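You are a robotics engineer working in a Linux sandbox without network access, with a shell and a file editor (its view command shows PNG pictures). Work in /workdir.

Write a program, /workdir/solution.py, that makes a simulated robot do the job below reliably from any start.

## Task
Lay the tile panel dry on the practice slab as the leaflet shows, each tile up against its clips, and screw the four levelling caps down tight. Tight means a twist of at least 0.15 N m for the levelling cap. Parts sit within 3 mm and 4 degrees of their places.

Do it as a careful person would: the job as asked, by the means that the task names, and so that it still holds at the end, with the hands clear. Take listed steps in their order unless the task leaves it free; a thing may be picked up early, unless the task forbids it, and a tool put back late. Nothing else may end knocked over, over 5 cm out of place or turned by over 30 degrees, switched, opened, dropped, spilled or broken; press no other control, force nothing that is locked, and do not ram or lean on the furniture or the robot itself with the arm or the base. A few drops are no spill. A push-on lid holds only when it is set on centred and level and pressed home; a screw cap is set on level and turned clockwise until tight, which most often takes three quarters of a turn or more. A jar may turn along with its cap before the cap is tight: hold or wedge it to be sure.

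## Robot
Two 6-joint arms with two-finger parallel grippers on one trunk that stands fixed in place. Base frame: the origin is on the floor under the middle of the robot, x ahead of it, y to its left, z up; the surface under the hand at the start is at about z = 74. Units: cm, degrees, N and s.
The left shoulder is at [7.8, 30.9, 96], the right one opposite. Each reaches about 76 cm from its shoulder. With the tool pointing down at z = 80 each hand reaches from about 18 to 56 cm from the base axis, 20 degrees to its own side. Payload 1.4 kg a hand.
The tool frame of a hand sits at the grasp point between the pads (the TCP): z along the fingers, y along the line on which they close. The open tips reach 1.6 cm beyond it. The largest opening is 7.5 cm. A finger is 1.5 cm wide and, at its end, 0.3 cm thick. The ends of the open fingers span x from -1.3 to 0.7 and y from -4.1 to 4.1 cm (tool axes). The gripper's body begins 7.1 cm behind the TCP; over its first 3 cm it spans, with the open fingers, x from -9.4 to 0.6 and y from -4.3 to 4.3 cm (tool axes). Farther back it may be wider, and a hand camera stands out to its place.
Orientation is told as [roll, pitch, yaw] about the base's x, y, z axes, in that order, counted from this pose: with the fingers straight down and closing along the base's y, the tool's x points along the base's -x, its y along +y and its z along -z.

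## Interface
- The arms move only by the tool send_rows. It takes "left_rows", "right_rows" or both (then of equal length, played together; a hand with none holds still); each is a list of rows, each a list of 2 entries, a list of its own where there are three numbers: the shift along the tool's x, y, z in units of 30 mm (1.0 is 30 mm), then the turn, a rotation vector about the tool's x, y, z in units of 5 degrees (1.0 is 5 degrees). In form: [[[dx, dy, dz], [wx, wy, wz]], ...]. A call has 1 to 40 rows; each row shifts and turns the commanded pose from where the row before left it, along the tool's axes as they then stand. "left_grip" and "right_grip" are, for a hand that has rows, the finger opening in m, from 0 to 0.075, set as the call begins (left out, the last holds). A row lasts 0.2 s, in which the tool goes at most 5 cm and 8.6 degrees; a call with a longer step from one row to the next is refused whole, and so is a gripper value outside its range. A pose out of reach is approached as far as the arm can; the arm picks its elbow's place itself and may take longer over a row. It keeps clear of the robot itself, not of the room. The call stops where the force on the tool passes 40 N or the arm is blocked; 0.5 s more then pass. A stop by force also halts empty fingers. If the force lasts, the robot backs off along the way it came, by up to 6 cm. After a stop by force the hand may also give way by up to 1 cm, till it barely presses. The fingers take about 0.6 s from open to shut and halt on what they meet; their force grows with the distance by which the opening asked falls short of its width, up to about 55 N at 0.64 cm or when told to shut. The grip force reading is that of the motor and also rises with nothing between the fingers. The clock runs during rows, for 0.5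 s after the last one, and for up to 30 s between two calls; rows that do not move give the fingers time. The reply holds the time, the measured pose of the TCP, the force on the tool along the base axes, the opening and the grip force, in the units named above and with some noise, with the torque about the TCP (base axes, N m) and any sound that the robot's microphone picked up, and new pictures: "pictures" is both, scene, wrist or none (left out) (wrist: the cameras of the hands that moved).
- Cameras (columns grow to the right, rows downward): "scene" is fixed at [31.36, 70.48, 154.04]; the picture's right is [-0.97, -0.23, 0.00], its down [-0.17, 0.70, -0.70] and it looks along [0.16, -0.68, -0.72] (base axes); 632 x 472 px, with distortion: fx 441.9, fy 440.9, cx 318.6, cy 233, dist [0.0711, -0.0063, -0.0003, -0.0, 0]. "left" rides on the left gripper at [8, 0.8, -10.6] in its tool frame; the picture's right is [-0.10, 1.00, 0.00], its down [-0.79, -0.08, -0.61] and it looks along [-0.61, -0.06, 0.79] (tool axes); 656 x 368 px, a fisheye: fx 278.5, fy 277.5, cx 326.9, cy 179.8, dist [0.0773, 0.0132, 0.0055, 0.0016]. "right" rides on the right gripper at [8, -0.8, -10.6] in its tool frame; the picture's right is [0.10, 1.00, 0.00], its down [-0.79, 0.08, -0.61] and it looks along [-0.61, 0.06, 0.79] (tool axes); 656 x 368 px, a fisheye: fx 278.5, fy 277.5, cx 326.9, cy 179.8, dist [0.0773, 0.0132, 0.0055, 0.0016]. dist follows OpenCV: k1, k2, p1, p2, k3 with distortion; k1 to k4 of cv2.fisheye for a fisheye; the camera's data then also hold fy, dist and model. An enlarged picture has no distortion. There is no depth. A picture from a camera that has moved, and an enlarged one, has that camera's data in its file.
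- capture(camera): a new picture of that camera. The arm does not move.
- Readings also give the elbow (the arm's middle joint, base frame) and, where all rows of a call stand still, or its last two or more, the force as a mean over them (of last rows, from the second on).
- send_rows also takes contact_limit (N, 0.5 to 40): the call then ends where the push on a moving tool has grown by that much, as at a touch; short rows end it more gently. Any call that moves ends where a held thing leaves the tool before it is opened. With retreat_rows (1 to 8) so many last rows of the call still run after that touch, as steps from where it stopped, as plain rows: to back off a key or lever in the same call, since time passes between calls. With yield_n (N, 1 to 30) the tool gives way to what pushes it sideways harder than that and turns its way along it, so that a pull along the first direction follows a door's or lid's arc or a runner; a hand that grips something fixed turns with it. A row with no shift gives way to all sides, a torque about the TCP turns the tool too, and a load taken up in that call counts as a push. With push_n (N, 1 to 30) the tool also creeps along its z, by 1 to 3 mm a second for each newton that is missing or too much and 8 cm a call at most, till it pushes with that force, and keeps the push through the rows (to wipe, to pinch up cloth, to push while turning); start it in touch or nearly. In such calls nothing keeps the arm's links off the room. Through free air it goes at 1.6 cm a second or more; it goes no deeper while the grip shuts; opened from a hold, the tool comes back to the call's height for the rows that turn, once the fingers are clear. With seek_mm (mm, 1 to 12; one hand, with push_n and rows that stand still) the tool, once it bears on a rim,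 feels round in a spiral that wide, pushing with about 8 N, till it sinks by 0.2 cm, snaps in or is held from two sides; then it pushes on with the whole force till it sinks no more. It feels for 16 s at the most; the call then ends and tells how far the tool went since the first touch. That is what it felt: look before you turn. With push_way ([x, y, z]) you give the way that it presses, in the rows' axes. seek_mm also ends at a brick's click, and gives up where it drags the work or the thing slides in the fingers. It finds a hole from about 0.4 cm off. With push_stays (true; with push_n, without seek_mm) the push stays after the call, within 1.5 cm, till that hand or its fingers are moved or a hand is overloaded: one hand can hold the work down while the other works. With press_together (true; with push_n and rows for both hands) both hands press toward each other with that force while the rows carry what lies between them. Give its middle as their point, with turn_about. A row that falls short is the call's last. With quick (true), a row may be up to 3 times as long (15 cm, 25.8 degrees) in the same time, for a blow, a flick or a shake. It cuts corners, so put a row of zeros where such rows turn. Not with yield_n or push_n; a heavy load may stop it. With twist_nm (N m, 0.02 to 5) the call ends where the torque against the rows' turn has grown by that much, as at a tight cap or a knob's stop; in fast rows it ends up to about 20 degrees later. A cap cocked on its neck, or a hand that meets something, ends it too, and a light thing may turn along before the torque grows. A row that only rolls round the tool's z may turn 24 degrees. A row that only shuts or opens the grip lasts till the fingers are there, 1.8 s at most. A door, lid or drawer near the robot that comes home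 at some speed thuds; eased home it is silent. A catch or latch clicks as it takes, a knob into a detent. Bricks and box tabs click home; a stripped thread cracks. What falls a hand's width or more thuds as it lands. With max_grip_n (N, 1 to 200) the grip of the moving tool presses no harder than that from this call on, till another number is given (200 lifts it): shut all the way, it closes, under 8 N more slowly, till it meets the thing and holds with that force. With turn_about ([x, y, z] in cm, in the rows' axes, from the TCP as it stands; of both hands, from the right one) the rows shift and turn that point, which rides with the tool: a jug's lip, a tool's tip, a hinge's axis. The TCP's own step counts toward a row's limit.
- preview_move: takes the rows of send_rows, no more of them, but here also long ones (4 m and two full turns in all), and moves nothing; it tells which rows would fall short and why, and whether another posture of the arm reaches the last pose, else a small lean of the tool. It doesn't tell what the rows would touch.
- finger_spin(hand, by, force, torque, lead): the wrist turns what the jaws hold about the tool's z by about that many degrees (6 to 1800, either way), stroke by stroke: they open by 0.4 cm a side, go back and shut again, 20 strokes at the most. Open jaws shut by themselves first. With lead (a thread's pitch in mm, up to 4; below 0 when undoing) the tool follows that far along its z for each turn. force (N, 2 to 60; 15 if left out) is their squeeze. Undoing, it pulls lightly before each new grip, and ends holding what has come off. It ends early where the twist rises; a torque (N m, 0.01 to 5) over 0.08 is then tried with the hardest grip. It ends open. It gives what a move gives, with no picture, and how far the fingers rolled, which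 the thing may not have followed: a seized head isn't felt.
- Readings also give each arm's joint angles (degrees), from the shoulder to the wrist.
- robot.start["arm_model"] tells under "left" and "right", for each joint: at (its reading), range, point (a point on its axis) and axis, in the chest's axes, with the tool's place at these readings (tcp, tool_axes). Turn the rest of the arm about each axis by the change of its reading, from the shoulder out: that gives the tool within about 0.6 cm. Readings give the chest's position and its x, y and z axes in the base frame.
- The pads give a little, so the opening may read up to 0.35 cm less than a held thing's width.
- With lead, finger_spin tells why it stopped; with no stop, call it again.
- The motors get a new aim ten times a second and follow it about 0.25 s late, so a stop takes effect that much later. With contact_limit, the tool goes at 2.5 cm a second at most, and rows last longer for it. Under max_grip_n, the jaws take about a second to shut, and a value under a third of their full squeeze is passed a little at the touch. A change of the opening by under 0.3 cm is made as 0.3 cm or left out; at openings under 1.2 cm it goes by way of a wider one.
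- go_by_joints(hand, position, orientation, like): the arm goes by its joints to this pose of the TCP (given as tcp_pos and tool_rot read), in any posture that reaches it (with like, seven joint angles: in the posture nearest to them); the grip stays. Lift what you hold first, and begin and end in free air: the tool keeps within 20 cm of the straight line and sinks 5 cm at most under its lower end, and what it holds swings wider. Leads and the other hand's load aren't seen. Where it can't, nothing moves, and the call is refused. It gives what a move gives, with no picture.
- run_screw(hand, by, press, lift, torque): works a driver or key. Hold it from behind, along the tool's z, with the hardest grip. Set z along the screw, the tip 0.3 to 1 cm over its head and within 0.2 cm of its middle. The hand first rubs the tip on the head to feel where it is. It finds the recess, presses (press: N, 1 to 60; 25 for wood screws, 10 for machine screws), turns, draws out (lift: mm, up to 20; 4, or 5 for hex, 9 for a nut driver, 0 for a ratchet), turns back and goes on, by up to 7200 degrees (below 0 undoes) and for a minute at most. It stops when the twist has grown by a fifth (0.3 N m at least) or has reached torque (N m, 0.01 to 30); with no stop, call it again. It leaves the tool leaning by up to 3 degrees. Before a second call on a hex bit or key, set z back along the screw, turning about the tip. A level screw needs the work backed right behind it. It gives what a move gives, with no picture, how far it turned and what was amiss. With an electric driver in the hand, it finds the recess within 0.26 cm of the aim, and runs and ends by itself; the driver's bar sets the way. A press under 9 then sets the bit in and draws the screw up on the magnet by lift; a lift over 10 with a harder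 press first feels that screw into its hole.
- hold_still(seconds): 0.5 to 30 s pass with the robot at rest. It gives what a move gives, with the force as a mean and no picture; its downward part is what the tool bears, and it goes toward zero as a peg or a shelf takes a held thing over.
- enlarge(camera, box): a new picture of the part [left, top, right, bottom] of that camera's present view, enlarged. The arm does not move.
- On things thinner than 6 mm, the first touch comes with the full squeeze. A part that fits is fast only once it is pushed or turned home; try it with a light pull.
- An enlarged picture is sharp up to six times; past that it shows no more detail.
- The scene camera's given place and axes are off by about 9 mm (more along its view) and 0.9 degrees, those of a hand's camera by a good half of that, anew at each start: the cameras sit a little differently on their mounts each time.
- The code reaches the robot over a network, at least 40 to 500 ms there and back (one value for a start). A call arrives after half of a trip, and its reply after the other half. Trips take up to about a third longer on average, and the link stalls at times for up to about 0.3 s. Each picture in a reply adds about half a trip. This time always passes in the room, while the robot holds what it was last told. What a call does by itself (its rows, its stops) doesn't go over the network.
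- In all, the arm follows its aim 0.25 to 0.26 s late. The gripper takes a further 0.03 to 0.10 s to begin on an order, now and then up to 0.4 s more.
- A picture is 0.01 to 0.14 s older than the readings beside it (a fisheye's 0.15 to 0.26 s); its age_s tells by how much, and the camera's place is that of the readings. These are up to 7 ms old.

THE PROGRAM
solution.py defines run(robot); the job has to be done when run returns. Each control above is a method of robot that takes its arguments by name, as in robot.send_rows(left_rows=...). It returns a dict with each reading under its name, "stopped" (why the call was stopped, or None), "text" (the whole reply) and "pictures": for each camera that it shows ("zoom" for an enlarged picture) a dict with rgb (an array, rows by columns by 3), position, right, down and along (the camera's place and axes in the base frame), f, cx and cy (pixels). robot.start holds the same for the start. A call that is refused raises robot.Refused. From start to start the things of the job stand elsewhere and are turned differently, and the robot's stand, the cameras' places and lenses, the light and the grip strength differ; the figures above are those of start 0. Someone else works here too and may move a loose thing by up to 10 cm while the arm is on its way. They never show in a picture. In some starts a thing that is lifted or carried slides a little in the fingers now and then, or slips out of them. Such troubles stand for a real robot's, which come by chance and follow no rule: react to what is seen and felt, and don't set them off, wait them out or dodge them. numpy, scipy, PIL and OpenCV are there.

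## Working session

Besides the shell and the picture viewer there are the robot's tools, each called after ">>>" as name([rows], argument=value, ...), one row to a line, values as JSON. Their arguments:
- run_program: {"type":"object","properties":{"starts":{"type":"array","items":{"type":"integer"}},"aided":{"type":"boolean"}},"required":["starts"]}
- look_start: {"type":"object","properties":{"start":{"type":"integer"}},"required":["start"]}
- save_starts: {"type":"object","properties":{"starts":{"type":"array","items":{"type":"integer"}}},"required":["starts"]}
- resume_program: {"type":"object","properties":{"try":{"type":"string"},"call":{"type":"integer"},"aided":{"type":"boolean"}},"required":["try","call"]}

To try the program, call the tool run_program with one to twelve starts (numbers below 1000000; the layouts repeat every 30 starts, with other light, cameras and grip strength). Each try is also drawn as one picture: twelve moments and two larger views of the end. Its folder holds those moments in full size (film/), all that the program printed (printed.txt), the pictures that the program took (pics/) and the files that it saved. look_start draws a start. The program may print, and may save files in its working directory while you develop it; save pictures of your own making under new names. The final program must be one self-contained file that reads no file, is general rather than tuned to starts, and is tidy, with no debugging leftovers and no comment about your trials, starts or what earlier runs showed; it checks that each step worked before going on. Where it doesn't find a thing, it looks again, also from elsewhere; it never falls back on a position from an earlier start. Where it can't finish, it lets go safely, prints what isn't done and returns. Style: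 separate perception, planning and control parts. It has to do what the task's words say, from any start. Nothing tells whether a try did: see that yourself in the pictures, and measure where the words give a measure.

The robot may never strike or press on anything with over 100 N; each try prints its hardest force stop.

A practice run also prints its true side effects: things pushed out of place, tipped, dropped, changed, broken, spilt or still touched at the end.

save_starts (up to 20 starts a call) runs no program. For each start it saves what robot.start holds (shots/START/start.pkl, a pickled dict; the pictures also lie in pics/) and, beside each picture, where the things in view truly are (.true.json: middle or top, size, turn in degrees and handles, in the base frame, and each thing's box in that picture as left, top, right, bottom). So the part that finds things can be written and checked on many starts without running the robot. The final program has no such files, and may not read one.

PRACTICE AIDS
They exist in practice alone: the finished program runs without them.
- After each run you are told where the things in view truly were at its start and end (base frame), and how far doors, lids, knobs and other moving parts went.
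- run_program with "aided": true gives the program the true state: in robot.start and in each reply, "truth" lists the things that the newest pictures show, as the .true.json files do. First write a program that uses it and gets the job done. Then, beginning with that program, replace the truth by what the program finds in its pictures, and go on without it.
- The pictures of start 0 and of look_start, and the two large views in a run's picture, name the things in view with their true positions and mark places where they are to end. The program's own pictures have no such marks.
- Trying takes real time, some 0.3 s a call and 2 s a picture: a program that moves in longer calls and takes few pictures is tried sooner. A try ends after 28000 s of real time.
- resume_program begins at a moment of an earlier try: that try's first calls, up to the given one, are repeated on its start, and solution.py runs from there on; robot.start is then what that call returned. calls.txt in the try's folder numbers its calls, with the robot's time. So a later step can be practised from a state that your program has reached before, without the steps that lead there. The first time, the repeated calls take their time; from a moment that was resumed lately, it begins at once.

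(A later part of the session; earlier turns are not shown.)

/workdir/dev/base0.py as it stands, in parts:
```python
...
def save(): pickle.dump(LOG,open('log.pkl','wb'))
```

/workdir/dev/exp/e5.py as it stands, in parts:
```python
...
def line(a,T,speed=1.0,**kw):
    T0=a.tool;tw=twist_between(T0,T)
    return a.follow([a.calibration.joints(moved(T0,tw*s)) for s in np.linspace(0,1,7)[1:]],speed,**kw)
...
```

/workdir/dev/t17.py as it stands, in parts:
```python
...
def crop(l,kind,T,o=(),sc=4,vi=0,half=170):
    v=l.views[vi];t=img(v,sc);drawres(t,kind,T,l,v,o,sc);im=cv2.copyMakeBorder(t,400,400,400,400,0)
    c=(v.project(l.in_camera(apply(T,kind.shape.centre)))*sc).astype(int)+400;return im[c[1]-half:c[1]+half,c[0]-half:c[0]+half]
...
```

>>> run_program(starts=[301,302,304,308,310,313,315,317,318,319,320,321], aided=false)

```text
start 301: the program ran to its end; ended at 1991 s after 953 calls; force stops 0; side effects: none; picture: runs/029_start301/film.png
truly, at the start (base frame, cm): black brick tile middle [38.8, -28.6, 75.7], turned -4.0 degrees; white brick tile middle [39.6, 35.2, 75.7], turned -1.0 degrees; white brick tile middle [52.5, 42.9, 75.7], turned 1.0 degrees; white brick tile middle [38.5, -36.6, 75.7], turned -4.0 degrees; green brick tile middle [39.8, 43.2, 75.7], turned -1.0 degrees; green brick tile middle [39.4, 27.2, 75.7], turned 1.0 degrees; white brick tile middle [52.1, 26.9, 75.7], turned -3.0 degrees; green brick tile middle [52.3, 34.9, 75.7], turned -1.0 degrees; green brick tile middle [39.1, -20.6, 75.7], turned 0.0 degrees; levelling clip middle [51.0, -18.9, 76.8], turned -3.0 degrees; levelling clip middle [49.1, -26.1, 76.8], turned -2.0 degrees; levelling clip middle [49.9, -32.0, 76.8], turned 113.0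 degrees; levelling clip middle [48.9, -39.4, 76.8], turned -126.0 degrees; edge trim middle [56.0, -29.2, 75.9], turned -2.0 degrees; edge trim middle [59.5, -29.2, 75.9], turned -177.0 degrees; levelling cap middle [62.5, 43.7, 76.9], turned -91.0 degrees
truly, at the end (base frame, cm): black brick tile middle [50.0, 4.0, 76.7], turned 90.0 degrees; white brick tile middle [55.4, 4.0, 76.7], turned -90.0 degrees; white brick tile middle [50.0, 14.4, 76.7], turned -90.0 degrees; white brick tile middle [50.1, -6.4, 76.7], turned 91.0 degrees; green brick tile middle [44.6, 14.4, 76.7], turned -91.0 degrees; green brick tile middle [44.7, -6.4, 76.7], turned -89.0 degrees; white brick tile middle [44.6, 4.0, 76.7], turned -88.0 degrees; green brick tile middle [55.4, 14.4, 76.7], turned -89.0 degrees; green brick tile middle [55.3, -6.4, 76.7], turned 89.0 degrees; levelling clip middle [47.3, -1.2, 77.5], turned -91.0 degrees; edge trim middle [50.1, 20.0, 76.5], turned 90.0 degrees; edge trim middle [50.1, -12.0, 76.5], turned 90.0 degrees; levelling cap middle [47.3, 9.2, 78.9], turned -99.0 degrees; levelling cap middle [47.3, -1.2, 78.9], turned -167.0 degrees; levelling cap middle [52.7, -1.2, 78.9], turned -117.0 degrees; levelling cap middle [52.7, 9.2, 78.9], turned -113.0 degrees
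The panel is laid and its caps are tight.

start 302: the program ran to its end; ended at 1855 s after 878 calls; force stops 0; side effects: none; picture: runs/029_start302/film.png
truly, at the start (base frame, cm): black brick tile middle [42.2, -37.2, 75.7], turned -2.0 degrees; white brick tile middle [44.3, 26.0, 75.7], turned 0.0 degrees; white brick tile middle [57.0, 34.0, 75.7], turned 2.0 degrees; white brick tile middle [37.6, -47.6, 75.7], turned 131.0 degrees; green brick tile middle [44.3, 34.0, 75.7], turned 0.0 degrees; green brick tile middle [44.3, 18.0, 75.7], turned 2.0 degrees; white brick tile middle [57.0, 18.0, 75.7], turned -2.0 degrees; green brick tile middle [57.0, 26.0, 75.7], turned 0.0 degrees; green brick tile middle [42.2, -29.2, 75.7], turned 2.0 degrees; levelling clip middle [52.3, -27.3, 76.8], turned 84.0 degrees; levelling clip middle [52.4, -34.3, 76.8], turned 0.0 degrees; levelling clip middle [52.4, -40.1, 76.8], turned 0.0 degrees; levelling clip middle [49.5, -46.1, 76.8], turned -180.0 degrees; edge trim middle [58.2, -34.7, 75.9], turned -166.0 degrees; edge trim middle [64.9, -37.2, 75.9], turned 0.0 degrees; levelling cap middle [67.0, 35.0, 76.9], turned -90.0 degrees
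truly, at the end (base frame, cm): black brick tile middle [55.0, -6.0, 76.7], turned 90.0 degrees; white brick tile middle [49.6, -6.0, 76.7], turned -90.0 degrees; white brick tile middle [55.0, 4.4, 76.7], turned -90.0 degrees; white brick tile middle [55.0, -16.3, 76.7], turned -90.0 degrees; green brick tile middle [60.4, 4.4, 76.7], turned -90.0 degrees; green brick tile middle [49.7, -16.4, 76.7], turned -88.0 degrees; white brick tile middle [60.4, -6.1, 76.7], turned -90.0 degrees; green brick tile middle [49.7, 4.5, 76.7], turned -90.0 degrees; green brick tile middle [60.3, -16.5, 76.7], turned -91.0 degrees; levelling clip middle [57.7, -11.2, 77.5], turned 87.0 degrees; edge trim middle [55.1, 10.0, 76.5], turned -90.0 degrees; edge trim middle [55.1, -22.0, 76.5], turned 90.0 degrees; levelling cap middle [57.7, -0.8, 78.9], turned -122.0 degrees; levelling cap middle [52.3, -11.2, 78.9], turned -92.0 degrees; levelling cap middle [57.7, -11.2, 78.9], turned -145.0 degrees; levelling cap middle [52.3, -0.8, 78.9], turned -151.0 degrees
The panel is laid and its caps are tight.

start 304: the program ran to its end; ended at 1971 s after 943 calls; force stops 0; side effects: none; picture: runs/029_start304/film.png
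truly, at the start (base frame, cm): black brick tile middle [37.7, -34.1, 75.7], turned -3.0 degrees; white brick tile middle [39.3, 31.0, 75.7], turned 0.0 degrees; white brick tile middle [52.0, 39.0, 75.7], turned 2.0 degrees; white brick tile middle [33.4, -43.7, 75.7], turned -16.0 degrees; green brick tile middle [39.3, 39.0, 75.7], turned 0.0 degrees; green brick tile middle [39.3, 23.0, 75.7], turned 2.0 degrees; white brick tile middle [52.0, 23.0, 75.7], turned -2.0 degrees; green brick tile middle [52.0, 31.0, 75.7], turned 0.0 degrees; green brick tile middle [31.6, -25.9, 75.7], turned -2.0 degrees; levelling clip middle [50.4, -23.3, 76.8], turned 61.0 degrees; levelling clip middle [47.9, -31.3, 76.8], turned -1.0 degrees; levelling clip middle [42.7, -41.1, 76.8], turned -9.0 degrees; levelling clip middle [47.8, -42.9, 76.8], turned -1.0 degrees; edge trim middle [54.9, -34.3, 75.9], turned -1.0 degrees; edge trim middle [60.2, -40.0, 75.9], turned -170.0 degrees; levelling cap middle [62.0, 40.0, 76.9], turned -90.0 degrees
truly, at the end (base frame, cm): black brick tile middle [50.0, -1.0, 76.7], turned 90.0 degrees; white brick tile middle [55.4, -1.0, 76.7], turned -89.0 degrees; white brick tile middle [50.0, 9.5, 76.7], turned -89.0 degrees; white brick tile middle [50.1, -11.4, 76.7], turned 91.0 degrees; green brick tile middle [44.5, 9.4, 76.7], turned -89.0 degrees; green brick tile middle [55.4, 9.4, 76.7], turned -90.0 degrees; white brick tile middle [44.6, -1.0, 76.7], turned -89.0 degrees; green brick tile middle [44.6, -11.4, 76.7], turned -91.0 degrees; green brick tile middle [55.3, -11.4, 76.7], turned -90.0 degrees; edge trim middle [50.1, 15.0, 76.5], turned 90.0 degrees; edge trim middle [50.1, -16.9, 76.5], turned -90.0 degrees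; levelling cap middle [52.7, 4.2, 78.9], turned -97.0 degrees; levelling cap middle [52.7, -6.2, 78.9], turned -122.0 degrees; levelling cap middle [47.3, 4.2, 78.9], turned -120.0 degrees; levelling cap middle [47.3, -6.2, 78.9], turned 83.0 degrees; clip board middle [47.4, -34.2, 74.6], turned -91.0 degrees
The panel is laid and its caps are tight.

start 308: the program ran to its end; ended at 1885 s after 886 calls; force stops 0; side effects: none; picture: runs/029_start308/film.png
truly, at the start (base frame, cm): black brick tile middle [37.6, -42.4, 75.7], turned -4.0 degrees; white brick tile middle [39.3, 21.0, 75.7], turned 0.0 degrees; white brick tile middle [52.0, 29.0, 75.7], turned 2.0 degrees; white brick tile middle [37.3, -50.4, 75.7], turned -4.0 degrees; green brick tile middle [39.3, 29.0, 75.7], turned 0.0 degrees; green brick tile middle [32.7, 12.0, 75.7], turned 88.0 degrees; white brick tile middle [52.0, 13.0, 75.7], turned -2.0 degrees; green brick tile middle [52.0, 21.0, 75.7], turned 0.0 degrees; green brick tile middle [37.9, -34.5, 75.7], turned 0.0 degrees; levelling clip middle [48.7, -33.0, 76.8], turned -56.0 degrees; levelling clip middle [47.9, -39.9, 76.8], turned -2.0 degrees; levelling clip middle [49.8, -45.7, 76.8], turned 52.0 degrees; levelling clip middle [48.1, -53.7, 76.8], turned -141.0 degrees; edge trim middle [54.8, -43.0, 75.9], turned -2.0 degrees; edge trim middle [61.0, -45.1, 75.9], turned -170.0 degrees; levelling cap middle [62.0, 30.0, 76.9], turned -90.0 degrees
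truly, at the end (base frame, cm): black brick tile middle [50.0, -11.0, 76.7], turned 90.0 degrees; white brick tile middle [55.4, -11.0, 76.7], turned -90.0 degrees; white brick tile middle [44.6, -11.0, 76.7], turned -90.0 degrees; white brick tile middle [50.1, -0.6, 76.7], turned 89.0 degrees; green brick tile middle [44.5, -21.4, 76.7], turned -88.0 degrees; green brick tile middle [55.4, -0.7, 76.7], turned 90.0 degrees; white brick tile middle [49.9, -21.4, 76.7], turned 89.0 degrees; green brick tile middle [44.7, -0.6, 76.7], turned -91.0 degrees; green brick tile middle [55.3, -21.4, 76.7], turned -90.0 degrees; levelling clip middle [52.7, -5.8, 77.5], turned 88.0 degrees; levelling clip middle [47.3, -16.2, 77.5], turned 89.0 degrees; edge trim middle [50.1, 5.0, 76.5], turned 90.0 degrees; edge trim middle [50.1, -27.0, 76.5], turned -90.0 degrees; levelling cap middle [47.3, -16.2, 78.9], turned -164.0 degrees; levelling cap middle [52.7, -5.8, 78.9], turned -125.0 degrees; levelling cap middle [52.7, -16.2, 78.9], turned -75.0 degrees
The panel is laid and its caps are tight.

start 310: the program ran to its end; ended at 4057 s after 1765 calls; force stops 0; side effects: none; picture: runs/029_start310/film.png
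truly, at the start (base frame, cm): black brick tile middle [42.3, -37.8, 75.7], turned -1.0 degrees; white brick tile middle [44.3, 26.0, 75.7], turned 0.0 degrees; white brick tile middle [57.0, 34.0, 75.7], turned 2.0 degrees; white brick tile middle [40.1, -47.5, 75.7], turned -125.0 degrees; green brick tile middle [44.3, 34.0, 75.7], turned 0.0 degrees; green brick tile middle [44.3, 18.0, 75.7], turned 2.0 degrees; white brick tile middle [57.0, 18.0, 75.7], turned -2.0 degrees; green brick tile middle [57.0, 26.0, 75.7], turned 0.0 degrees; green brick tile middle [42.1, -29.8, 75.7], turned 3.0 degrees; levelling clip middle [53.4, -29.8, 76.8], turned -151.0 degrees; levelling clip middle [52.4, -34.7, 76.8], turned 1.0 degrees; levelling clip middle [52.5, -40.5, 76.8], turned 1.0 degrees; levelling clip middle [53.6, -49.0, 76.8], turned -177.0 degrees; edge trim middle [60.9, -42.7, 75.9], turned -171.0 degrees; edge trim middle [65.0, -37.4, 75.9], turned 1.0 degrees; levelling cap middle [67.0, 35.0, 76.9], turned -90.0 degrees
truly, at the end (base frame, cm): black brick tile middle [54.9, -6.6, 76.7], turned 93.0 degrees; white brick tile middle [54.4, 3.7, 76.7], turned -87.0 degrees; white brick tile middle [49.5, -6.9, 76.7], turned -87.0 degrees; white brick tile middle [55.5, -17.0, 76.7], turned 94.0 degrees; green brick tile middle [49.2, 3.5, 76.7], turned -89.0 degrees; green brick tile middle [50.1, -17.3, 76.7], turned 94.0 degrees; white brick tile middle [60.3, -6.4, 76.7], turned -86.0 degrees; green brick tile middle [59.7, 4.0, 76.7], turned -86.0 degrees; green brick tile middle [60.9, -16.8, 76.7], turned -85.0 degrees; edge trim middle [54.2, 9.3, 76.5], turned -87.0 degrees; edge trim middle [55.6, -22.7, 76.5], turned -87.0 degrees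; levelling cap middle [57.8, -11.7, 78.9], turned -136.0 degrees; levelling cap middle [57.3, -1.4, 78.9], turned 37.0 degrees; levelling cap middle [52.4, -12.0, 78.9], turned -139.0 degrees; levelling cap middle [52.0, -1.6, 78.9], turned 93.0 degrees; clip board middle [52.0, -37.6, 74.6], turned -89.0 degrees
Not done: the green tile in the far row at y = 10 is not in place; the green tile in the near row at y = 10 is not in place.

start 313: the program ran to its end; ended at 1925 s after 915 calls; force stops 0; side effects: none; picture: runs/029_start313/film.png
truly, at the start (base frame, cm): black brick tile middle [37.5, -28.8, 75.7], turned -4.0 degrees; white brick tile middle [39.3, 36.0, 75.7], turned 0.0 degrees; white brick tile middle [52.0, 44.0, 75.7], turned 2.0 degrees; white brick tile middle [33.4, -39.5, 75.7], turned 19.0 degrees; green brick tile middle [39.3, 44.0, 75.7], turned 0.0 degrees; green brick tile middle [39.3, 28.0, 75.7], turned 2.0 degrees; white brick tile middle [52.0, 28.0, 75.7], turned -2.0 degrees; green brick tile middle [52.0, 36.0, 75.7], turned 0.0 degrees; green brick tile middle [37.7, -20.8, 75.7], turned 0.0 degrees; levelling clip middle [51.8, -19.6, 76.8], turned -148.0 degrees; levelling clip middle [47.7, -26.2, 76.8], turned -2.0 degrees; levelling clip middle [47.6, -32.0, 76.8], turned -2.0 degrees; levelling clip middle [43.7, -39.4, 76.8], turned 179.0 degrees; edge trim middle [53.4, -35.4, 75.9], turned -4.0 degrees; edge trim middle [61.0, -36.5, 75.9], turned -4.0 degrees; levelling cap middle [62.0, 45.0, 76.9], turned -90.0 degrees
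truly, at the end (base frame, cm): black brick tile middle [50.0, 4.0, 76.7], turned 90.0 degrees; white brick tile middle [50.0, 14.4, 76.7], turned -89.0 degrees; white brick tile middle [55.4, 4.0, 76.7], turned -90.0 degrees; white brick tile middle [50.0, -6.4, 76.7], turned 91.0 degrees; green brick tile middle [44.7, 14.4, 76.7], turned -91.0 degrees; green brick tile middle [44.7, -6.4, 76.7], turned -90.0 degrees; white brick tile middle [44.6, 4.0, 76.7], turned -89.0 degrees; green brick tile middle [55.4, 14.3, 76.7], turned -90.0 degrees; green brick tile middle [55.4, -6.4, 76.7], turned 90.0 degrees; levelling clip middle [47.3, -1.2, 77.5], turned 89.0 degrees; edge trim middle [50.1, 20.0, 76.5], turned -90.0 degrees; edge trim middle [50.1, -12.0, 76.5], turned 90.0 degrees; levelling cap middle [52.7, -1.2, 78.9], turned -111.0 degrees; levelling cap middle [52.7, 9.2, 78.9], turned -107.0 degrees; levelling cap middle [47.3, -1.2, 78.9], turned -78.0 degrees; levelling cap middle [47.3, 9.2, 78.9], turned -119.0 degrees
The panel is laid and its caps are tight.

start 315: the program ran to its end; ended at 2105 s after 921 calls; force stops 0; side effects: none; picture: runs/029_start315/film.png
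truly, at the start (base frame, cm): black brick tile middle [42.4, -27.3, 75.7], turned -4.0 degrees; white brick tile middle [44.3, 36.0, 75.7], turned 0.0 degrees; white brick tile middle [57.0, 44.0, 75.7], turned 2.0 degrees; white brick tile middle [37.8, -37.8, 75.7], turned 83.0 degrees; green brick tile middle [44.3, 44.0, 75.7], turned 0.0 degrees; green brick tile middle [44.3, 28.0, 75.7], turned 2.0 degrees; white brick tile middle [57.0, 28.0, 75.7], turned -2.0 degrees; green brick tile middle [57.0, 36.0, 75.7], turned 0.0 degrees; green brick tile middle [42.7, -19.3, 75.7], turned 0.0 degrees; levelling clip middle [53.0, -19.1, 76.8], turned -2.0 degrees; levelling clip middle [54.4, -25.3, 76.8], turned 164.0 degrees; levelling clip middle [52.5, -30.6, 76.8], turned -2.0 degrees; levelling clip middle [54.7, -37.5, 76.8], turned -114.0 degrees; edge trim middle [59.6, -28.0, 75.9], turned -2.0 degrees; edge trim middle [65.1, -28.3, 75.9], turned -2.0 degrees; levelling cap middle [67.0, 45.0, 76.9], turned -90.0 degrees
truly, at the end (base frame, cm): black brick tile middle [54.9, 4.0, 76.7], turned 90.0 degrees; white brick tile middle [54.9, 14.4, 76.7], turned -89.0 degrees; white brick tile middle [49.5, 4.0, 76.7], turned -90.0 degrees; white brick tile middle [55.0, -6.4, 76.7], turned -90.0 degrees; green brick tile middle [49.6, 14.4, 76.7], turned -91.0 degrees; green brick tile middle [49.6, -6.3, 76.7], turned -90.0 degrees; white brick tile middle [60.4, 4.0, 76.7], turned -90.0 degrees; green brick tile middle [60.5, 14.3, 76.7], turned -91.0 degrees; green brick tile middle [60.4, -6.4, 76.7], turned 90.0 degrees; edge trim middle [55.1, 20.0, 76.5], turned 90.0 degrees; edge trim middle [54.9, -12.0, 76.5], turned -90.0 degrees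; levelling cap middle [57.7, -1.2, 78.9], turned -104.0 degrees; levelling cap middle [52.3, 9.2, 78.9], turned -94.0 degrees; levelling cap middle [57.7, 9.2, 78.9], turned -112.0 degrees; levelling cap middle [52.3, -1.2, 78.9], turned 148.0 degrees; tile board middle [54.0, 36.0, 74.6], turned -90.0 degrees
The panel is laid and its caps are tight.

start 317: the program ran to its end; ended at 2005 s after 954 calls; force stops 0; side effects: none; picture: runs/029_start317/film.png
truly, at the start (base frame, cm): black brick tile middle [37.1, -43.5, 75.7], turned -178.0 degrees; white brick tile middle [38.8, 20.2, 75.7], turned 0.0 degrees; white brick tile middle [51.4, 28.3, 75.7], turned 2.0 degrees; white brick tile middle [39.0, -52.3, 75.7], turned 0.0 degrees; green brick tile middle [38.7, 28.2, 75.7], turned 0.0 degrees; green brick tile middle [38.8, 12.2, 75.7], turned 2.0 degrees; white brick tile middle [51.5, 12.3, 75.7], turned -2.0 degrees; green brick tile middle [51.5, 20.3, 75.7], turned 0.0 degrees; green brick tile middle [38.6, -36.3, 75.7], turned 4.0 degrees; levelling clip middle [50.9, -34.2, 76.8], turned 116.0 degrees; levelling clip middle [48.9, -41.1, 76.8], turned 2.0 degrees; levelling clip middle [50.8, -47.6, 76.8], turned -47.0 degrees; levelling clip middle [49.2, -52.7, 76.8], turned 2.0 degrees; edge trim middle [56.0, -43.8, 75.9], turned 2.0 degrees; edge trim middle [61.5, -43.7, 75.9], turned 2.0 degrees; levelling cap middle [61.4, 29.3, 76.9], turned -90.0 degrees
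truly, at the end (base frame, cm): black brick tile middle [50.0, -11.0, 76.7], turned -90.0 degrees; white brick tile middle [55.4, -11.1, 76.7], turned 90.0 degrees; white brick tile middle [44.5, -11.0, 76.7], turned -90.0 degrees; white brick tile middle [50.0, -0.6, 76.7], turned 90.0 degrees; green brick tile middle [44.6, -0.6, 76.7], turned -89.0 degrees; green brick tile middle [55.3, -0.6, 76.7], turned 91.0 degrees; white brick tile middle [50.1, -21.3, 76.7], turned 91.0 degrees; green brick tile middle [44.6, -21.4, 76.7], turned -89.0 degrees; green brick tile middle [55.3, -21.4, 76.7], turned -90.0 degrees; levelling clip middle [47.3, -5.8, 77.5], turned 89.0 degrees; levelling clip middle [47.3, -16.2, 77.5], turned 89.0 degrees; edge trim middle [50.1, 5.0, 76.5], turned 90.0 degrees; edge trim middle [50.1, -27.0, 76.5], turned 90.0 degrees; levelling cap middle [47.3, -5.8, 78.9], turned -102.0 degrees; levelling cap middle [52.7, -16.2, 78.9], turned 169.0 degrees; levelling cap middle [52.7, -5.8, 78.9], turned -129.0 degrees
The panel is laid and its caps are tight.

start 318: the program ran to its end; ended at 1914 s after 906 calls; force stops 0; side effects: none; picture: runs/029_start318/film.png
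truly, at the start (base frame, cm): black brick tile middle [39.3, -28.0, 75.7], turned -2.0 degrees; white brick tile middle [40.9, 35.9, 75.7], turned -1.0 degrees; white brick tile middle [53.7, 43.7, 75.7], turned 1.0 degrees; white brick tile middle [39.3, -36.0, 75.7], turned -2.0 degrees; green brick tile middle [41.0, 43.9, 75.7], turned -1.0 degrees; green brick tile middle [40.8, 27.9, 75.7], turned 1.0 degrees; white brick tile middle [53.5, 27.8, 75.7], turned -3.0 degrees; green brick tile middle [53.6, 35.7, 75.7], turned -1.0 degrees; green brick tile middle [36.7, -20.1, 75.7], turned -1.0 degrees; levelling clip middle [49.5, -19.3, 76.8], turned 0.0 degrees; levelling clip middle [49.5, -25.1, 76.8], turned 0.0 degrees; levelling clip middle [49.5, -30.9, 76.8], turned 0.0 degrees; levelling clip middle [50.5, -40.8, 76.3], turned 28.0 degrees; edge trim middle [56.5, -28.0, 75.9], turned 0.0 degrees; edge trim middle [62.0, -28.0, 75.9], turned 0.0 degrees; levelling cap middle [63.8, 44.6, 76.9], turned -91.0 degrees
truly, at the end (base frame, cm): black brick tile middle [50.0, 4.0, 76.7], turned 90.0 degrees; white brick tile middle [55.4, 4.0, 76.7], turned -90.0 degrees; white brick tile middle [50.0, 14.4, 76.7], turned -90.0 degrees; white brick tile middle [50.0, -6.3, 76.7], turned 90.0 degrees; green brick tile middle [55.4, 14.4, 76.7], turned 90.0 degrees; green brick tile middle [44.6, -6.3, 76.7], turned -90.0 degrees; white brick tile middle [44.6, 4.1, 76.7], turned -90.0 degrees; green brick tile middle [44.7, 14.5, 76.7], turned -91.0 degrees; green brick tile middle [55.3, -6.5, 76.7], turned 89.0 degrees; edge trim middle [50.1, 20.0, 76.5], turned -90.0 degrees; edge trim middle [49.9, -12.0, 76.5], turned -90.0 degrees; levelling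 cap middle [52.7, -1.2, 78.9], turned -114.0 degrees; levelling cap middle [47.3, 9.2, 78.9], turned -103.0 degrees; levelling cap middle [52.7, 9.2, 78.9], turned -114.0 degrees; levelling cap middle [47.3, -1.1, 78.9], turned 2.0 degrees; tile board middle [50.6, 35.8, 74.6], turned -91.0 degrees
The panel is laid and its caps are tight.

start 319: the program ran to its end; ended at 2017 s after 946 calls; force stops 0; side effects: none; picture: runs/029_start319/film.png
truly, at the start (base frame, cm): black brick tile middle [32.9, -38.2, 75.7], turned 174.0 degrees; white brick tile middle [39.3, 26.0, 75.7], turned 0.0 degrees; white brick tile middle [52.0, 34.0, 75.7], turned 2.0 degrees; white brick tile middle [31.8, -46.2, 75.7], turned 178.0 degrees; green brick tile middle [39.3, 34.0, 75.7], turned 0.0 degrees; green brick tile middle [39.3, 18.0, 75.7], turned 2.0 degrees; white brick tile middle [52.0, 18.0, 75.7], turned -2.0 degrees; green brick tile middle [52.0, 26.0, 75.7], turned 0.0 degrees; green brick tile middle [37.7, -29.2, 75.7], turned 2.0 degrees; levelling clip middle [47.9, -28.6, 76.8], turned 0.0 degrees; levelling clip middle [41.6, -34.8, 76.8], turned 6.0 degrees; levelling clip middle [50.3, -36.5, 76.8], turned -75.0 degrees; levelling clip middle [44.6, -49.7, 76.5], turned 25.0 degrees; edge trim middle [54.9, -37.3, 75.9], turned 0.0 degrees; edge trim middle [60.4, -37.3, 75.9], turned 0.0 degrees; levelling cap middle [62.0, 35.0, 76.9], turned -90.0 degrees
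truly, at the end (base frame, cm): black brick tile middle [50.0, -6.0, 76.7], turned -90.0 degrees; white brick tile middle [55.4, -6.0, 76.7], turned -90.0 degrees; white brick tile middle [50.0, 4.4, 76.7], turned -90.0 degrees; white brick tile middle [49.9, -16.4, 76.7], turned -90.0 degrees; green brick tile middle [44.6, 4.4, 76.7], turned -90.0 degrees; green brick tile middle [55.4, 4.4, 76.7], turned -90.0 degrees; white brick tile middle [44.6, -6.0, 76.7], turned -90.0 degrees; green brick tile middle [44.6, -16.4, 76.7], turned -89.0 degrees; green brick tile middle [55.3, -16.5, 76.7], turned 89.0 degrees; edge trim middle [50.1, 9.9, 76.5], turned 90.0 degrees; edge trim middle [49.9, -22.0, 76.5], turned -90.0 degrees; levelling cap middle [52.7, -0.8, 78.9], turned -105.0 degrees; levelling cap middle [52.7, -11.2, 78.9], turned -115.0 degrees; levelling cap middle [47.3, -11.2, 78.9], turned -132.0 degrees; levelling cap middle [47.3, -0.8, 78.9], turned -111.0 degrees; clip board middle [47.4, -37.3, 74.6], turned -90.0 degrees
The panel is laid and its caps are tight.

start 320: the program ran to its end; ended at 2050 s after 861 calls; force stops 0; side effects: none; picture: runs/029_start320/film.png
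truly, at the start (base frame, cm): black brick tile middle [38.5, -38.8, 75.7], turned 0.0 degrees; white brick tile middle [36.7, 25.3, 75.7], turned 0.0 degrees; white brick tile middle [49.4, 33.3, 75.7], turned 2.0 degrees; white brick tile middle [38.9, -46.8, 75.7], turned 0.0 degrees; green brick tile middle [36.7, 33.3, 75.7], turned 0.0 degrees; green brick tile middle [36.7, 17.3, 75.7], turned 2.0 degrees; white brick tile middle [49.4, 17.3, 75.7], turned -2.0 degrees; green brick tile middle [49.4, 25.3, 75.7], turned 0.0 degrees; green brick tile middle [38.2, -30.8, 75.7], turned 4.0 degrees; levelling clip middle [48.4, -29.7, 76.8], turned 2.0 degrees; levelling clip middle [48.6, -35.5, 76.8], turned 2.0 degrees; levelling clip middle [49.5, -44.4, 76.8], turned -171.0 degrees; levelling clip middle [51.0, -50.9, 76.4], turned -153.0 degrees; edge trim middle [56.9, -45.1, 75.9], turned 171.0 degrees; edge trim middle [62.4, -35.0, 75.9], turned 175.0 degrees; levelling cap middle [59.4, 34.3, 76.9], turned -90.0 degrees
truly, at the end (base frame, cm): black brick tile middle [50.0, -6.0, 76.7], turned 90.0 degrees; white brick tile middle [50.0, 4.4, 76.7], turned -90.0 degrees; white brick tile middle [55.4, -6.0, 76.7], turned -89.0 degrees; white brick tile middle [50.1, -16.4, 76.7], turned 91.0 degrees; green brick tile middle [44.8, 4.4, 76.7], turned -91.0 degrees; green brick tile middle [44.6, -16.4, 76.7], turned -88.0 degrees; white brick tile middle [44.6, -6.0, 76.7], turned -90.0 degrees; green brick tile middle [55.3, 4.4, 76.7], turned -90.0 degrees; green brick tile middle [55.3, -16.4, 76.7], turned -90.0 degrees; edge trim middle [50.1, 10.0, 76.5], turned -90.0 degrees; edge trim middle [50.1, -22.0, 76.5], turned 90.0 degrees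; levelling cap middle [47.3, -11.2, 78.9], turned -58.0 degrees; levelling cap middle [52.7, -0.8, 78.9], turned -27.0 degrees; levelling cap middle [47.3, -0.8, 78.9], turned 90.0 degrees; levelling cap middle [52.7, -11.2, 78.9], turned -59.0 degrees; clip board middle [48.2, -38.4, 74.6], turned -88.0 degrees
The panel is laid and its caps are tight.

start 321: the program ran to its end; ended at 2337 s after 1188 calls; force stops 0; side effects: none; picture: runs/029_start321/film.png
truly, at the start (base frame, cm): black brick tile middle [37.9, -22.6, 75.7], turned -1.0 degrees; white brick tile middle [40.1, 39.9, 75.7], turned 1.0 degrees; white brick tile middle [52.6, 48.2, 75.7], turned 3.0 degrees; white brick tile middle [33.3, -29.3, 75.7], turned -177.0 degrees; green brick tile middle [39.9, 47.9, 75.7], turned 1.0 degrees; green brick tile middle [40.3, 31.9, 75.7], turned 3.0 degrees; white brick tile middle [53.0, 32.2, 75.7], turned -1.0 degrees; green brick tile middle [52.8, 40.2, 75.7], turned 1.0 degrees; green brick tile middle [34.1, -14.4, 75.7], turned 2.0 degrees; levelling clip middle [48.0, -13.7, 76.8], turned 1.0 degrees; levelling clip middle [48.1, -19.5, 76.8], turned 1.0 degrees; levelling clip middle [48.2, -25.3, 76.8], turned 1.0 degrees; levelling clip middle [52.0, -33.7, 76.8], turned -160.0 degrees; edge trim middle [55.1, -22.3, 75.9], turned 1.0 degrees; edge trim middle [60.6, -22.2, 75.9], turned 1.0 degrees; levelling cap middle [62.5, 49.5, 76.9], turned -89.0 degrees
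truly, at the end (base frame, cm): black brick tile middle [50.0, 9.0, 76.7], turned -90.0 degrees; white brick tile middle [50.1, -1.4, 76.7], turned -89.0 degrees; white brick tile middle [49.9, 19.3, 76.7], turned -89.0 degrees; white brick tile middle [44.6, 9.0, 76.7], turned -90.0 degrees; green brick tile middle [44.7, 19.4, 76.7], turned 89.0 degrees; green brick tile middle [55.3, 19.3, 76.7], turned -89.0 degrees; white brick tile middle [55.4, 8.9, 76.7], turned -90.0 degrees; green brick tile middle [55.3, -1.4, 76.7], turned -90.0 degrees; green brick tile middle [44.7, -1.4, 76.7], turned -88.0 degrees; edge trim middle [50.0, 25.0, 76.5], turned -90.0 degrees; edge trim middle [50.1, -7.0, 76.5], turned -90.0 degrees; levelling cap middle [47.3, 3.8, 78.9], turned -119.0 degrees; levelling cap middle [52.7, 14.2, 78.9], turned -103.0 degrees; levelling cap middle [52.7, 3.8, 78.9], turned -109.0 degrees; levelling cap middle [47.3, 14.2, 78.9], turned -102.0 degrees; tile board middle [49.8, 40.2, 74.6], turned -89.0 degrees
The panel is laid and its caps are tight.
```

View /workdir/runs/029_start310/film.png

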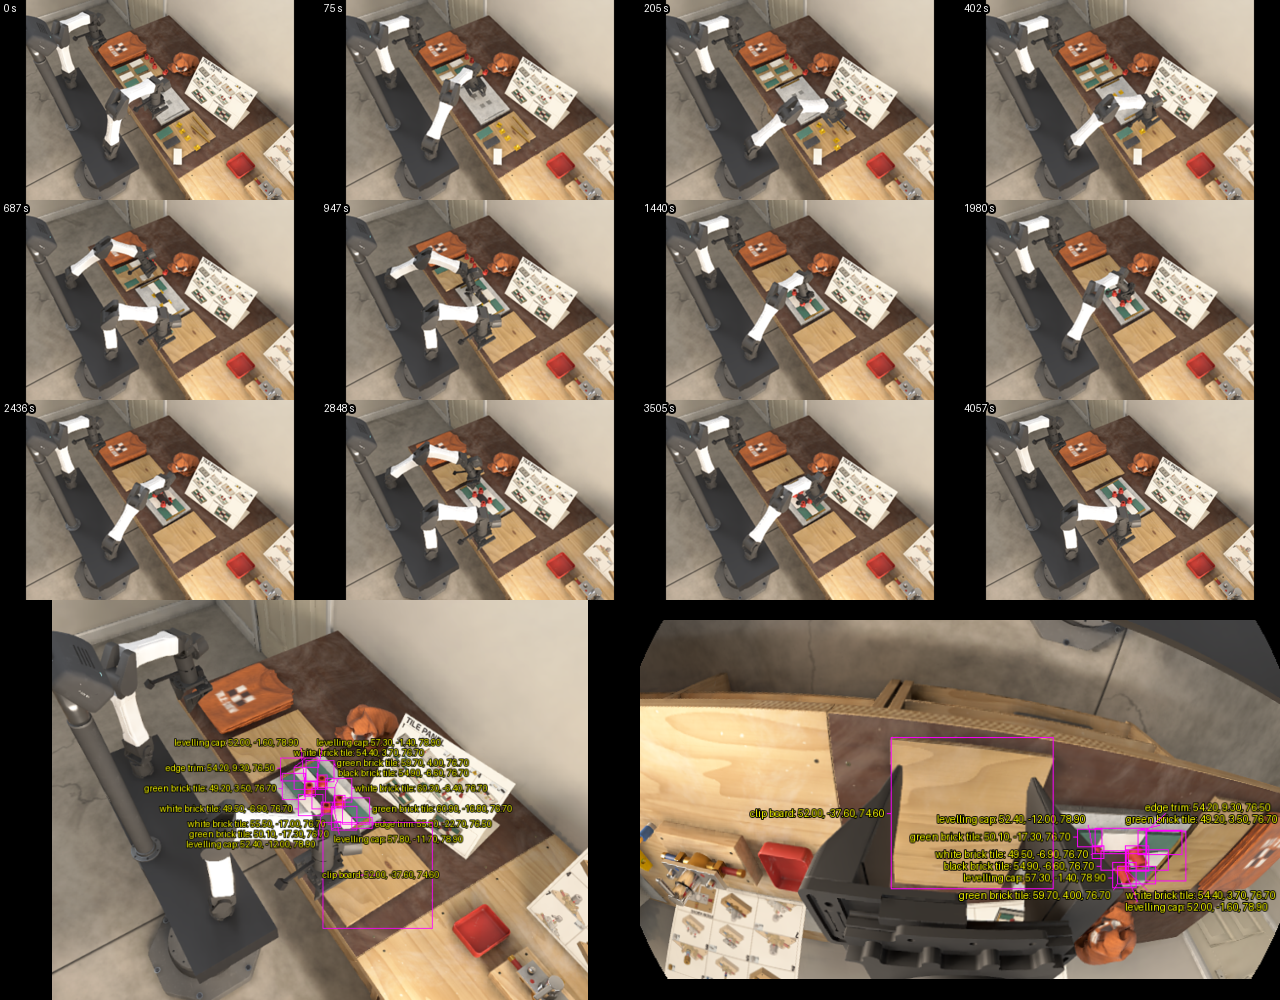

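```bash
cd /workdir; ls runs/029_start310; ls runs/029_start310/pics | wc -l; ls runs/029_start310/pics | head -6; cat dev/mz.py; cat runs/029_start310/pics/$(ls runs/029_start310/pics | grep json | sed -n 20p); nproc
```

```text
calls.txt
film
film.png
pics
printed.txt
solution.py
1550
000_left.json
000_left.png
000_right.json
000_right.png
000_scene.json
000_scene.png
import sys,glob,cv2,json,numpy as np,os
# mz.py RUN FROM TO [step] [kind] : montage of pictures with numbers
run,a,b=sys.argv[1],int(sys.argv[2]),int(sys.argv[3]);step=int(sys.argv[4]) if len(sys.argv)>4 else 1
kind=sys.argv[5] if len(sys.argv)>5 else 'wrist'
fs=[f for f in sorted(glob.glob(f'/workdir/runs/{run}/pics/*.png'),key=lambda f:int(os.path.basename(f).split('_')[0])) if a<=int(os.path.basename(f).split('_')[0])<=b and (('zoom' in f)==(kind=='zoom') or kind=='all')][::step]
cols=int(sys.argv[6]) if len(sys.argv)>6 else 4
w=1600//cols;h=int(w*368/656) if kind=='wrist' else int(w*.7)
M=np.zeros(((len(fs)+cols-1)//cols*h,cols*w,3),np.uint8)
for k,f in enumerate(fs):
    i=cv2.imread(f);s=min(w/i.shape[1],h/i.shape[0]);i=cv2.resize(i,None,fx=s,fy=s,interpolation=cv2.INTER_AREA)[:h,:w]
    cv2.putText(i,os.path.basename(f)[:-4],(3,14),0,.5,(255,255,0),1)
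    M[k//cols*h:k//cols*h+i.shape[0],k%cols*w:k%cols*w+i.shape[1]]=i
cv2.imwrite('/tmp/mz.png',M);print(len(fs),M.shape)
{"position": [45.24, -1.66, 93.28], "right": [0.6658, 0.7222, 0.1871], "down": [0.3304, -0.5103, 0.7939], "along": [0.6689, -0.4668, -0.5785], "f": 278.5, "cx": 326.9, "cy": 179.8, "fy": 277.5, "dist": [0.0773, 0.0132, 0.0055, 0.0016], "model": "fisheye", "age_s": 0.231}2
```

```bash
cd /workdir; python3 - <<'EOF'
import re
L=[l.split() for l in open('runs/029_start310/calls.txt')]
L=[(int(l[0]),float(l[1]),l[3]) for l in L if l and l[0].isdigit()]
pic=0; out=[]; 
# blocks of long rows (cap strokes)
blocks=[]; cur=None; n_enl=0
for i in range(1,len(L)):
    n,t,k=L[i]; dt=t-L[i-1][1]
    n_enl+= k=='enlarge'
    if t>1150 and k=='send_rows' and dt>4.8:
        if cur and n-cur[1]<=4: cur[1]=n; cur[3]=t; cur[4]+=1
        else:
            cur=[n,n,t,t,1,n_enl]; blocks.append(cur)
for b in blocks:
    if b[4]>=2: print(b)
EOF
ls runs/029_start310/pics | grep png | sort -n | awk 'NR%60==0' | tr '\n' ' '; ls runs/029_start310/film
python3 - <<'EOF'
import glob,os
fs=sorted(glob.glob('/workdir/runs/029_start310/pics/*.png'),key=lambda f:int(os.path.basename(f).split('_')[0]))
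z=0
for f in fs:
    if 'zoom' in f:
        z+=1
        if z%15==0: print(z,os.path.basename(f),end='; ')
EOF
```

```text
[663, 686, 1370.3, 1508.9, 17, 122]
[703, 729, 1550.0, 1703.3, 24, 123]
[742, 781, 1727.8, 1926.6, 31, 124]
[798, 825, 1967.0, 2120.0, 24, 125]
[871, 873, 2208.0, 2214.3, 2, 137]
[928, 933, 2325.4, 2349.0, 3, 148]
[970, 976, 2418.4, 2435.9, 3, 157]
[1103, 1105, 2697.6, 2704.0, 2, 182]
[1330, 1337, 3137.3, 3167.9, 4, 252]
[1353, 1359, 3199.4, 3220.5, 3, 254]
[1382, 1388, 3267.2, 3293.7, 3, 258]
[1395, 1398, 3319.7, 3328.5, 2, 258]
[1409, 1411, 3349.3, 3355.6, 2, 260]
[1584, 1587, 3701.1, 3708.3, 2, 308]
[1696, 1700, 3920.4, 3932.2, 2, 338]
[1742, 1746, 4011.1, 4022.6, 2, 350]
161_zoom.png 316_zoom.png 493_zoom.png 651_zoom.png 934_right.png 1081_zoom.png 1213_zoom.png 1307_zoom.png 1401_zoom.png 1557_zoom.png 1658_zoom.png 1756_left.png 00_0s.png
01_75s.png
02_205s.png
03_402s.png
04_687s.png
05_947s.png
06_1440s.png
07_1980s.png
08_2436s.png
09_2848s.png
10_3505s.png
11_4057s.png
15 138_zoom.png; 30 211_zoom.png; 45 291_zoom.png; 60 377_zoom.png; 75 469_zoom.png; 90 559_zoom.png; 105 643_zoom.png; 120 709_zoom.png; 135 935_zoom.png; 150 1021_zoom.png; 165 1093_zoom.png; 180 1171_zoom.png; 195 1228_zoom.png; 210 1276_zoom.png; 225 1322_zoom.png; 240 1370_zoom.png; 255 1445_zoom.png; 270 1533_zoom.png; 285 1581_zoom.png; 300 1633_zoom.png; 315 1693_zoom.png; 330 1748_zoom.png; 345 1808_zoom.png; 
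```

```bash
cd /workdir; python3 -c "
from PIL import Image
a=[Image.open(f'runs/029_start{s}/film.png').convert('RGB') for s in (308,317)]
o=Image.new('RGB',(1280,800))
for i,m in enumerate(a): o.paste(m.crop((0,600,1280,1000)),(0,400*i))
o.save('/tmp/two.png')"; sed -n '/^class Calibration/,/^# ====/p' solution.py
```

```text
class Calibration:
    """A Kalman filter over the errors of one arm: where its readings put the tool in the work frame.

    The state holds the joints' offsets, their play, their sag under the hand's weight, the shift
    and lean of the whole arm, the camera's seat on the hand, and a passing rest in the joints and
    in the tool's position that fades as the arm moves on.
    """

    OFFSET, PLAY, SAG, MOUNT, SEAT = (slice(i, i + 6) for i in range(0, 30, 6))
    REST, JOINT_REST, TOOL_REST = slice(30, 39), slice(30, 36), slice(36, 39)
    REST_SIGMAS = np.array([0.09, 0.02, 0.02, 0.08, 0.04, 0.05, 0.025, 0.025, 0.025])

    def __init__(self, linkage, camera_in_tool):
        self.linkage, self.camera_in_tool = linkage, camera_in_tool
        self.base = pose((0, 0, -SLAB_Z_IN_BASE))
        self.state = np.zeros(39)
        self.state[self.OFFSET] = (0, 0.8, -0.3, 0, 0, 0)
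        self.state[self.PLAY] = (0.22, 0.06, 0.02, 0.05, 0.15, 0.13)
        self.state[self.SAG] = (0, 0.004, 0, 0.045, 0.02, 0)
        self.state[self.MOUNT] = (0, 0, -0.4, 0, -0.9, 0)
        self.spread = np.diag(np.concatenate([
            (2.6, 1.0, 1.0, 2.2, 2.0, 2.5), [0.04] * 6, (1e-4, 0.008, 0.008, 0.02, 0.03, 1e-4),
            (2.5, 2.5, 0.5, 0.3, 0.5, 1e-4), [0.6] * 3, [0.45] * 3, self.REST_SIGMAS]) ** 2)

    def _true_joints(self, joints, slack, state):
        return (joints + state[self.OFFSET] + state[self.JOINT_REST] - state[self.PLAY] * slack
                + state[self.SAG] * self.linkage.levers(joints))

    def _mount(self, state):
        shoulder = pose(self.linkage.shoulder)
        return shifted(self.base @ moved(shoulder, state[self.MOUNT]) @ inverse(shoulder), state[self.TOOL_REST])

    @property
    def mount(self):
        """The pose of the robot's base, as this arm has it."""
        return self._mount(self.state)

    def tool(self, joints, slack, state=None):
        """The tool's pose for these readings; slack tells, from -1 to 1, which way each joint trails."""
        state = self.state if state is None else state
        return self._mount(state) @ self.linkage.tool(self._true_joints(joints, slack, state))

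    def camera(self, state=None):
        """The camera's pose in the tool frame."""
        return moved(self.camera_in_tool, (self.state if state is None else state)[self.SEAT])

    def rough_joints(self, tools):
        return self.linkage.joints(inverse(self.mount) @ tools) - self.state[self.OFFSET]

    def joints(self, tool):
        """The readings at which the tool stands at this pose, with each joint amid its play."""
        rough = self.rough_joints(tool)
        return 2 * rough + self.state[self.OFFSET] - self._true_joints(rough, 0.0, self.state)

    @property
    def shoulder(self):
        return apply(self.base, self.linkage.shoulder)

    @property
    def play(self):
        return np.maximum(self.state[self.PLAY], 0.01)

    def travel(self, change):
        """Lets the passing rest fade after the joints have turned by that much."""
        fade = np.ones(39)
        fade[self.JOINT_REST] = np.exp(-0.05 - np.abs(change) / 1.5)
        fade[self.TOOL_REST] = math.exp(-0.02 - np.abs(change).max() / 20)
        self.state *= fade
        self.spread *= np.outer(fade, fade)
        self.spread[self.REST, self.REST] += np.diag((1 - fade[self.REST] ** 2) * self.REST_SIGMAS ** 2)

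    def unsettle(self, factor):
        self.spread[self.REST, self.REST] += np.diag(self.REST_SIGMAS ** 2) * factor

    def learn(self, shows, measure, doubt):
        """Learns from a fit. shows(state) is the pose at which a thing should be seen;
        measure(pose, spread) fits it, or gives None; doubt is the spread of one picture alone."""
        slope, expected = derivative(shows, self.state), shows(self.state)
        spread = slope @ self.spread @ slope.T + doubt
        fit = measure(expected, spread)
        if fit is None:
            return None
        misfit = twist_between(expected, fit.pose)
        surprise = misfit @ np.linalg.solve(spread, misfit) / 20
        if surprise > 1:
            self.unsettle(surprise)
            spread = slope @ self.spread @ slope.T + doubt * surprise
        gain = self.spread @ slope.T @ np.linalg.inv(spread)
        self.state = self.state + gain @ misfit
        self.state += gain @ (slope @ gain @ misfit - twist_between(expected, shows(self.state)))
        self.spread = self.spread - gain @ (spread - fit.spread) @ gain.T
        return fit


# =============================================================================
```

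View /tmp/two.png

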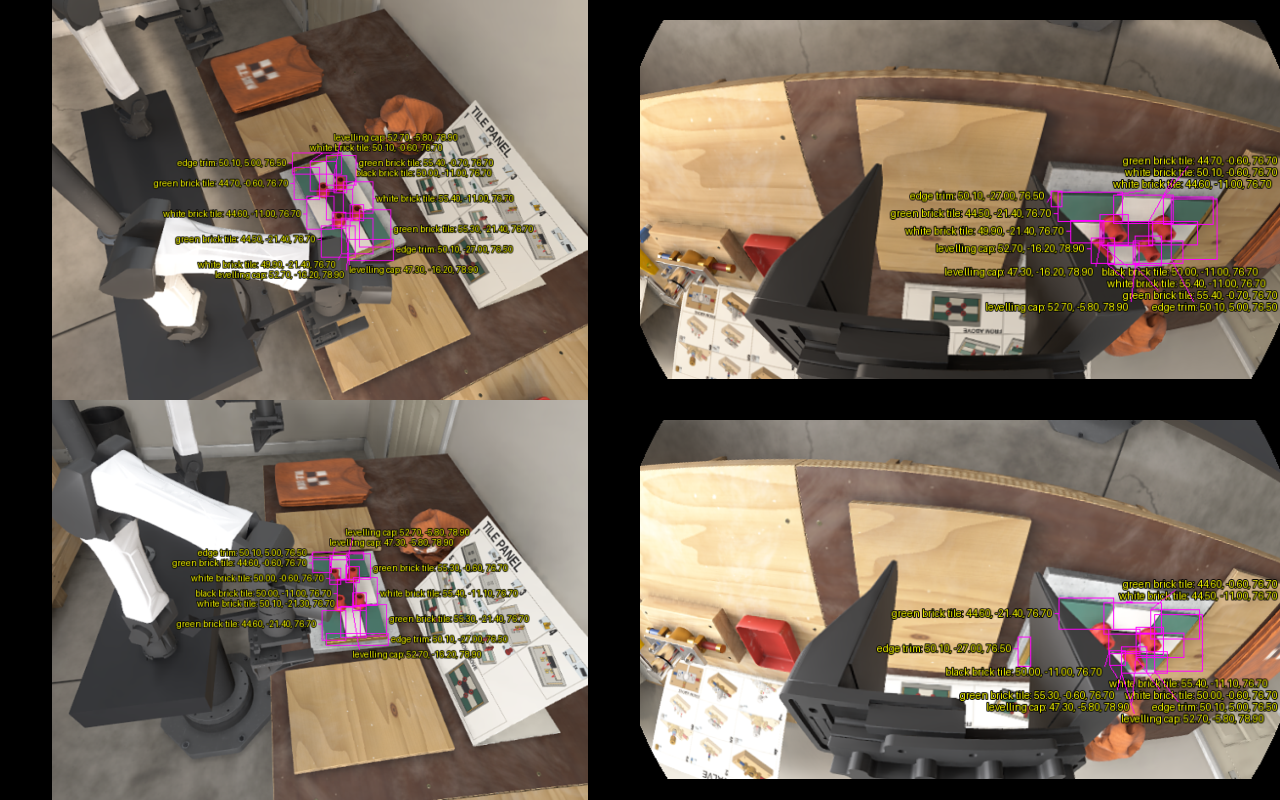

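```bash
cd /workdir; python3 - <<'EOF'
import cv2,glob,numpy as np
fs=sorted(glob.glob('runs/029_start310/film/*.png'))
im=[cv2.imread(f) for f in fs]; print(im[0].shape)
sel=[4,5,6,7,8,9,10,11]
T=[]
for i in sel:
    c=cv2.resize(im[i][180:310,270:420],None,fx=2.6,fy=2.6,interpolation=cv2.INTER_CUBIC)
    for x in range(0,c.shape[1],52): cv2.line(c,(x,0),(x,c.shape[0]),(255,255,0),1)
    for y in range(0,c.shape[0],52): cv2.line(c,(0,y),(c.shape[1],y),(255,255,0),1)
    cv2.putText(c,fs[i].split('/')[-1],(3,14),0,.5,(0,0,255),2); T.append(c)
cv2.imwrite('/tmp/f.png',np.vstack([np.hstack(T[:4]),np.hstack(T[4:])]))
EOF
python3 dev/mz.py 029_start310 715 1060 4 wrist 5; sed -n '/def learn_from_slab/,/def learn_from_fingers/p' solution.py
```

```text
(400, 640, 3)
12 (537, 1600, 3)
    def learn_from_slab(self, look, parts, found=None):
        """Corrects the calibration, and the look with it, by where the slab shows.
        Seen at a grazing angle, the slab's bevelled rims would mislead."""
        calibration = self.calibration
        if look.eye[2, 3] < max(LOWEST_EYE, 0.15 * norm(look.eye[:2, 3])):
            return False

        def shows(state):
            return look.eye @ inverse(calibration.tool(self.joints, self.slack, state) @ calibration.camera(state))

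        def measure(guess, spread):
            if found is not None:
                guess, spread = found, spread_of(0.3, 1.0)
            fit = fit_shape(SLAB, guess, spread, look, parts)
            if fit.seen > 0.08 and fit.agreement < 0.85:
                wider = fit_shape(SLAB, guess, spread + spread_of(0.3, 0.5), look, parts)
                if wider.agreement > fit.agreement + 0.1:
                    fit = wider
            return fit if fit.holds(0.6, 0.08) else None

        doubt = spread_of(0.02, 0.04)
        fit = calibration.learn(shows, measure, doubt)
        if fit is not None:
            look.eye = inverse(fit.pose) @ look.eye
            look.tool = look.eye @ inverse(calibration.camera())
        return fit is not None

    def learn_from_fingers(self, look):
```

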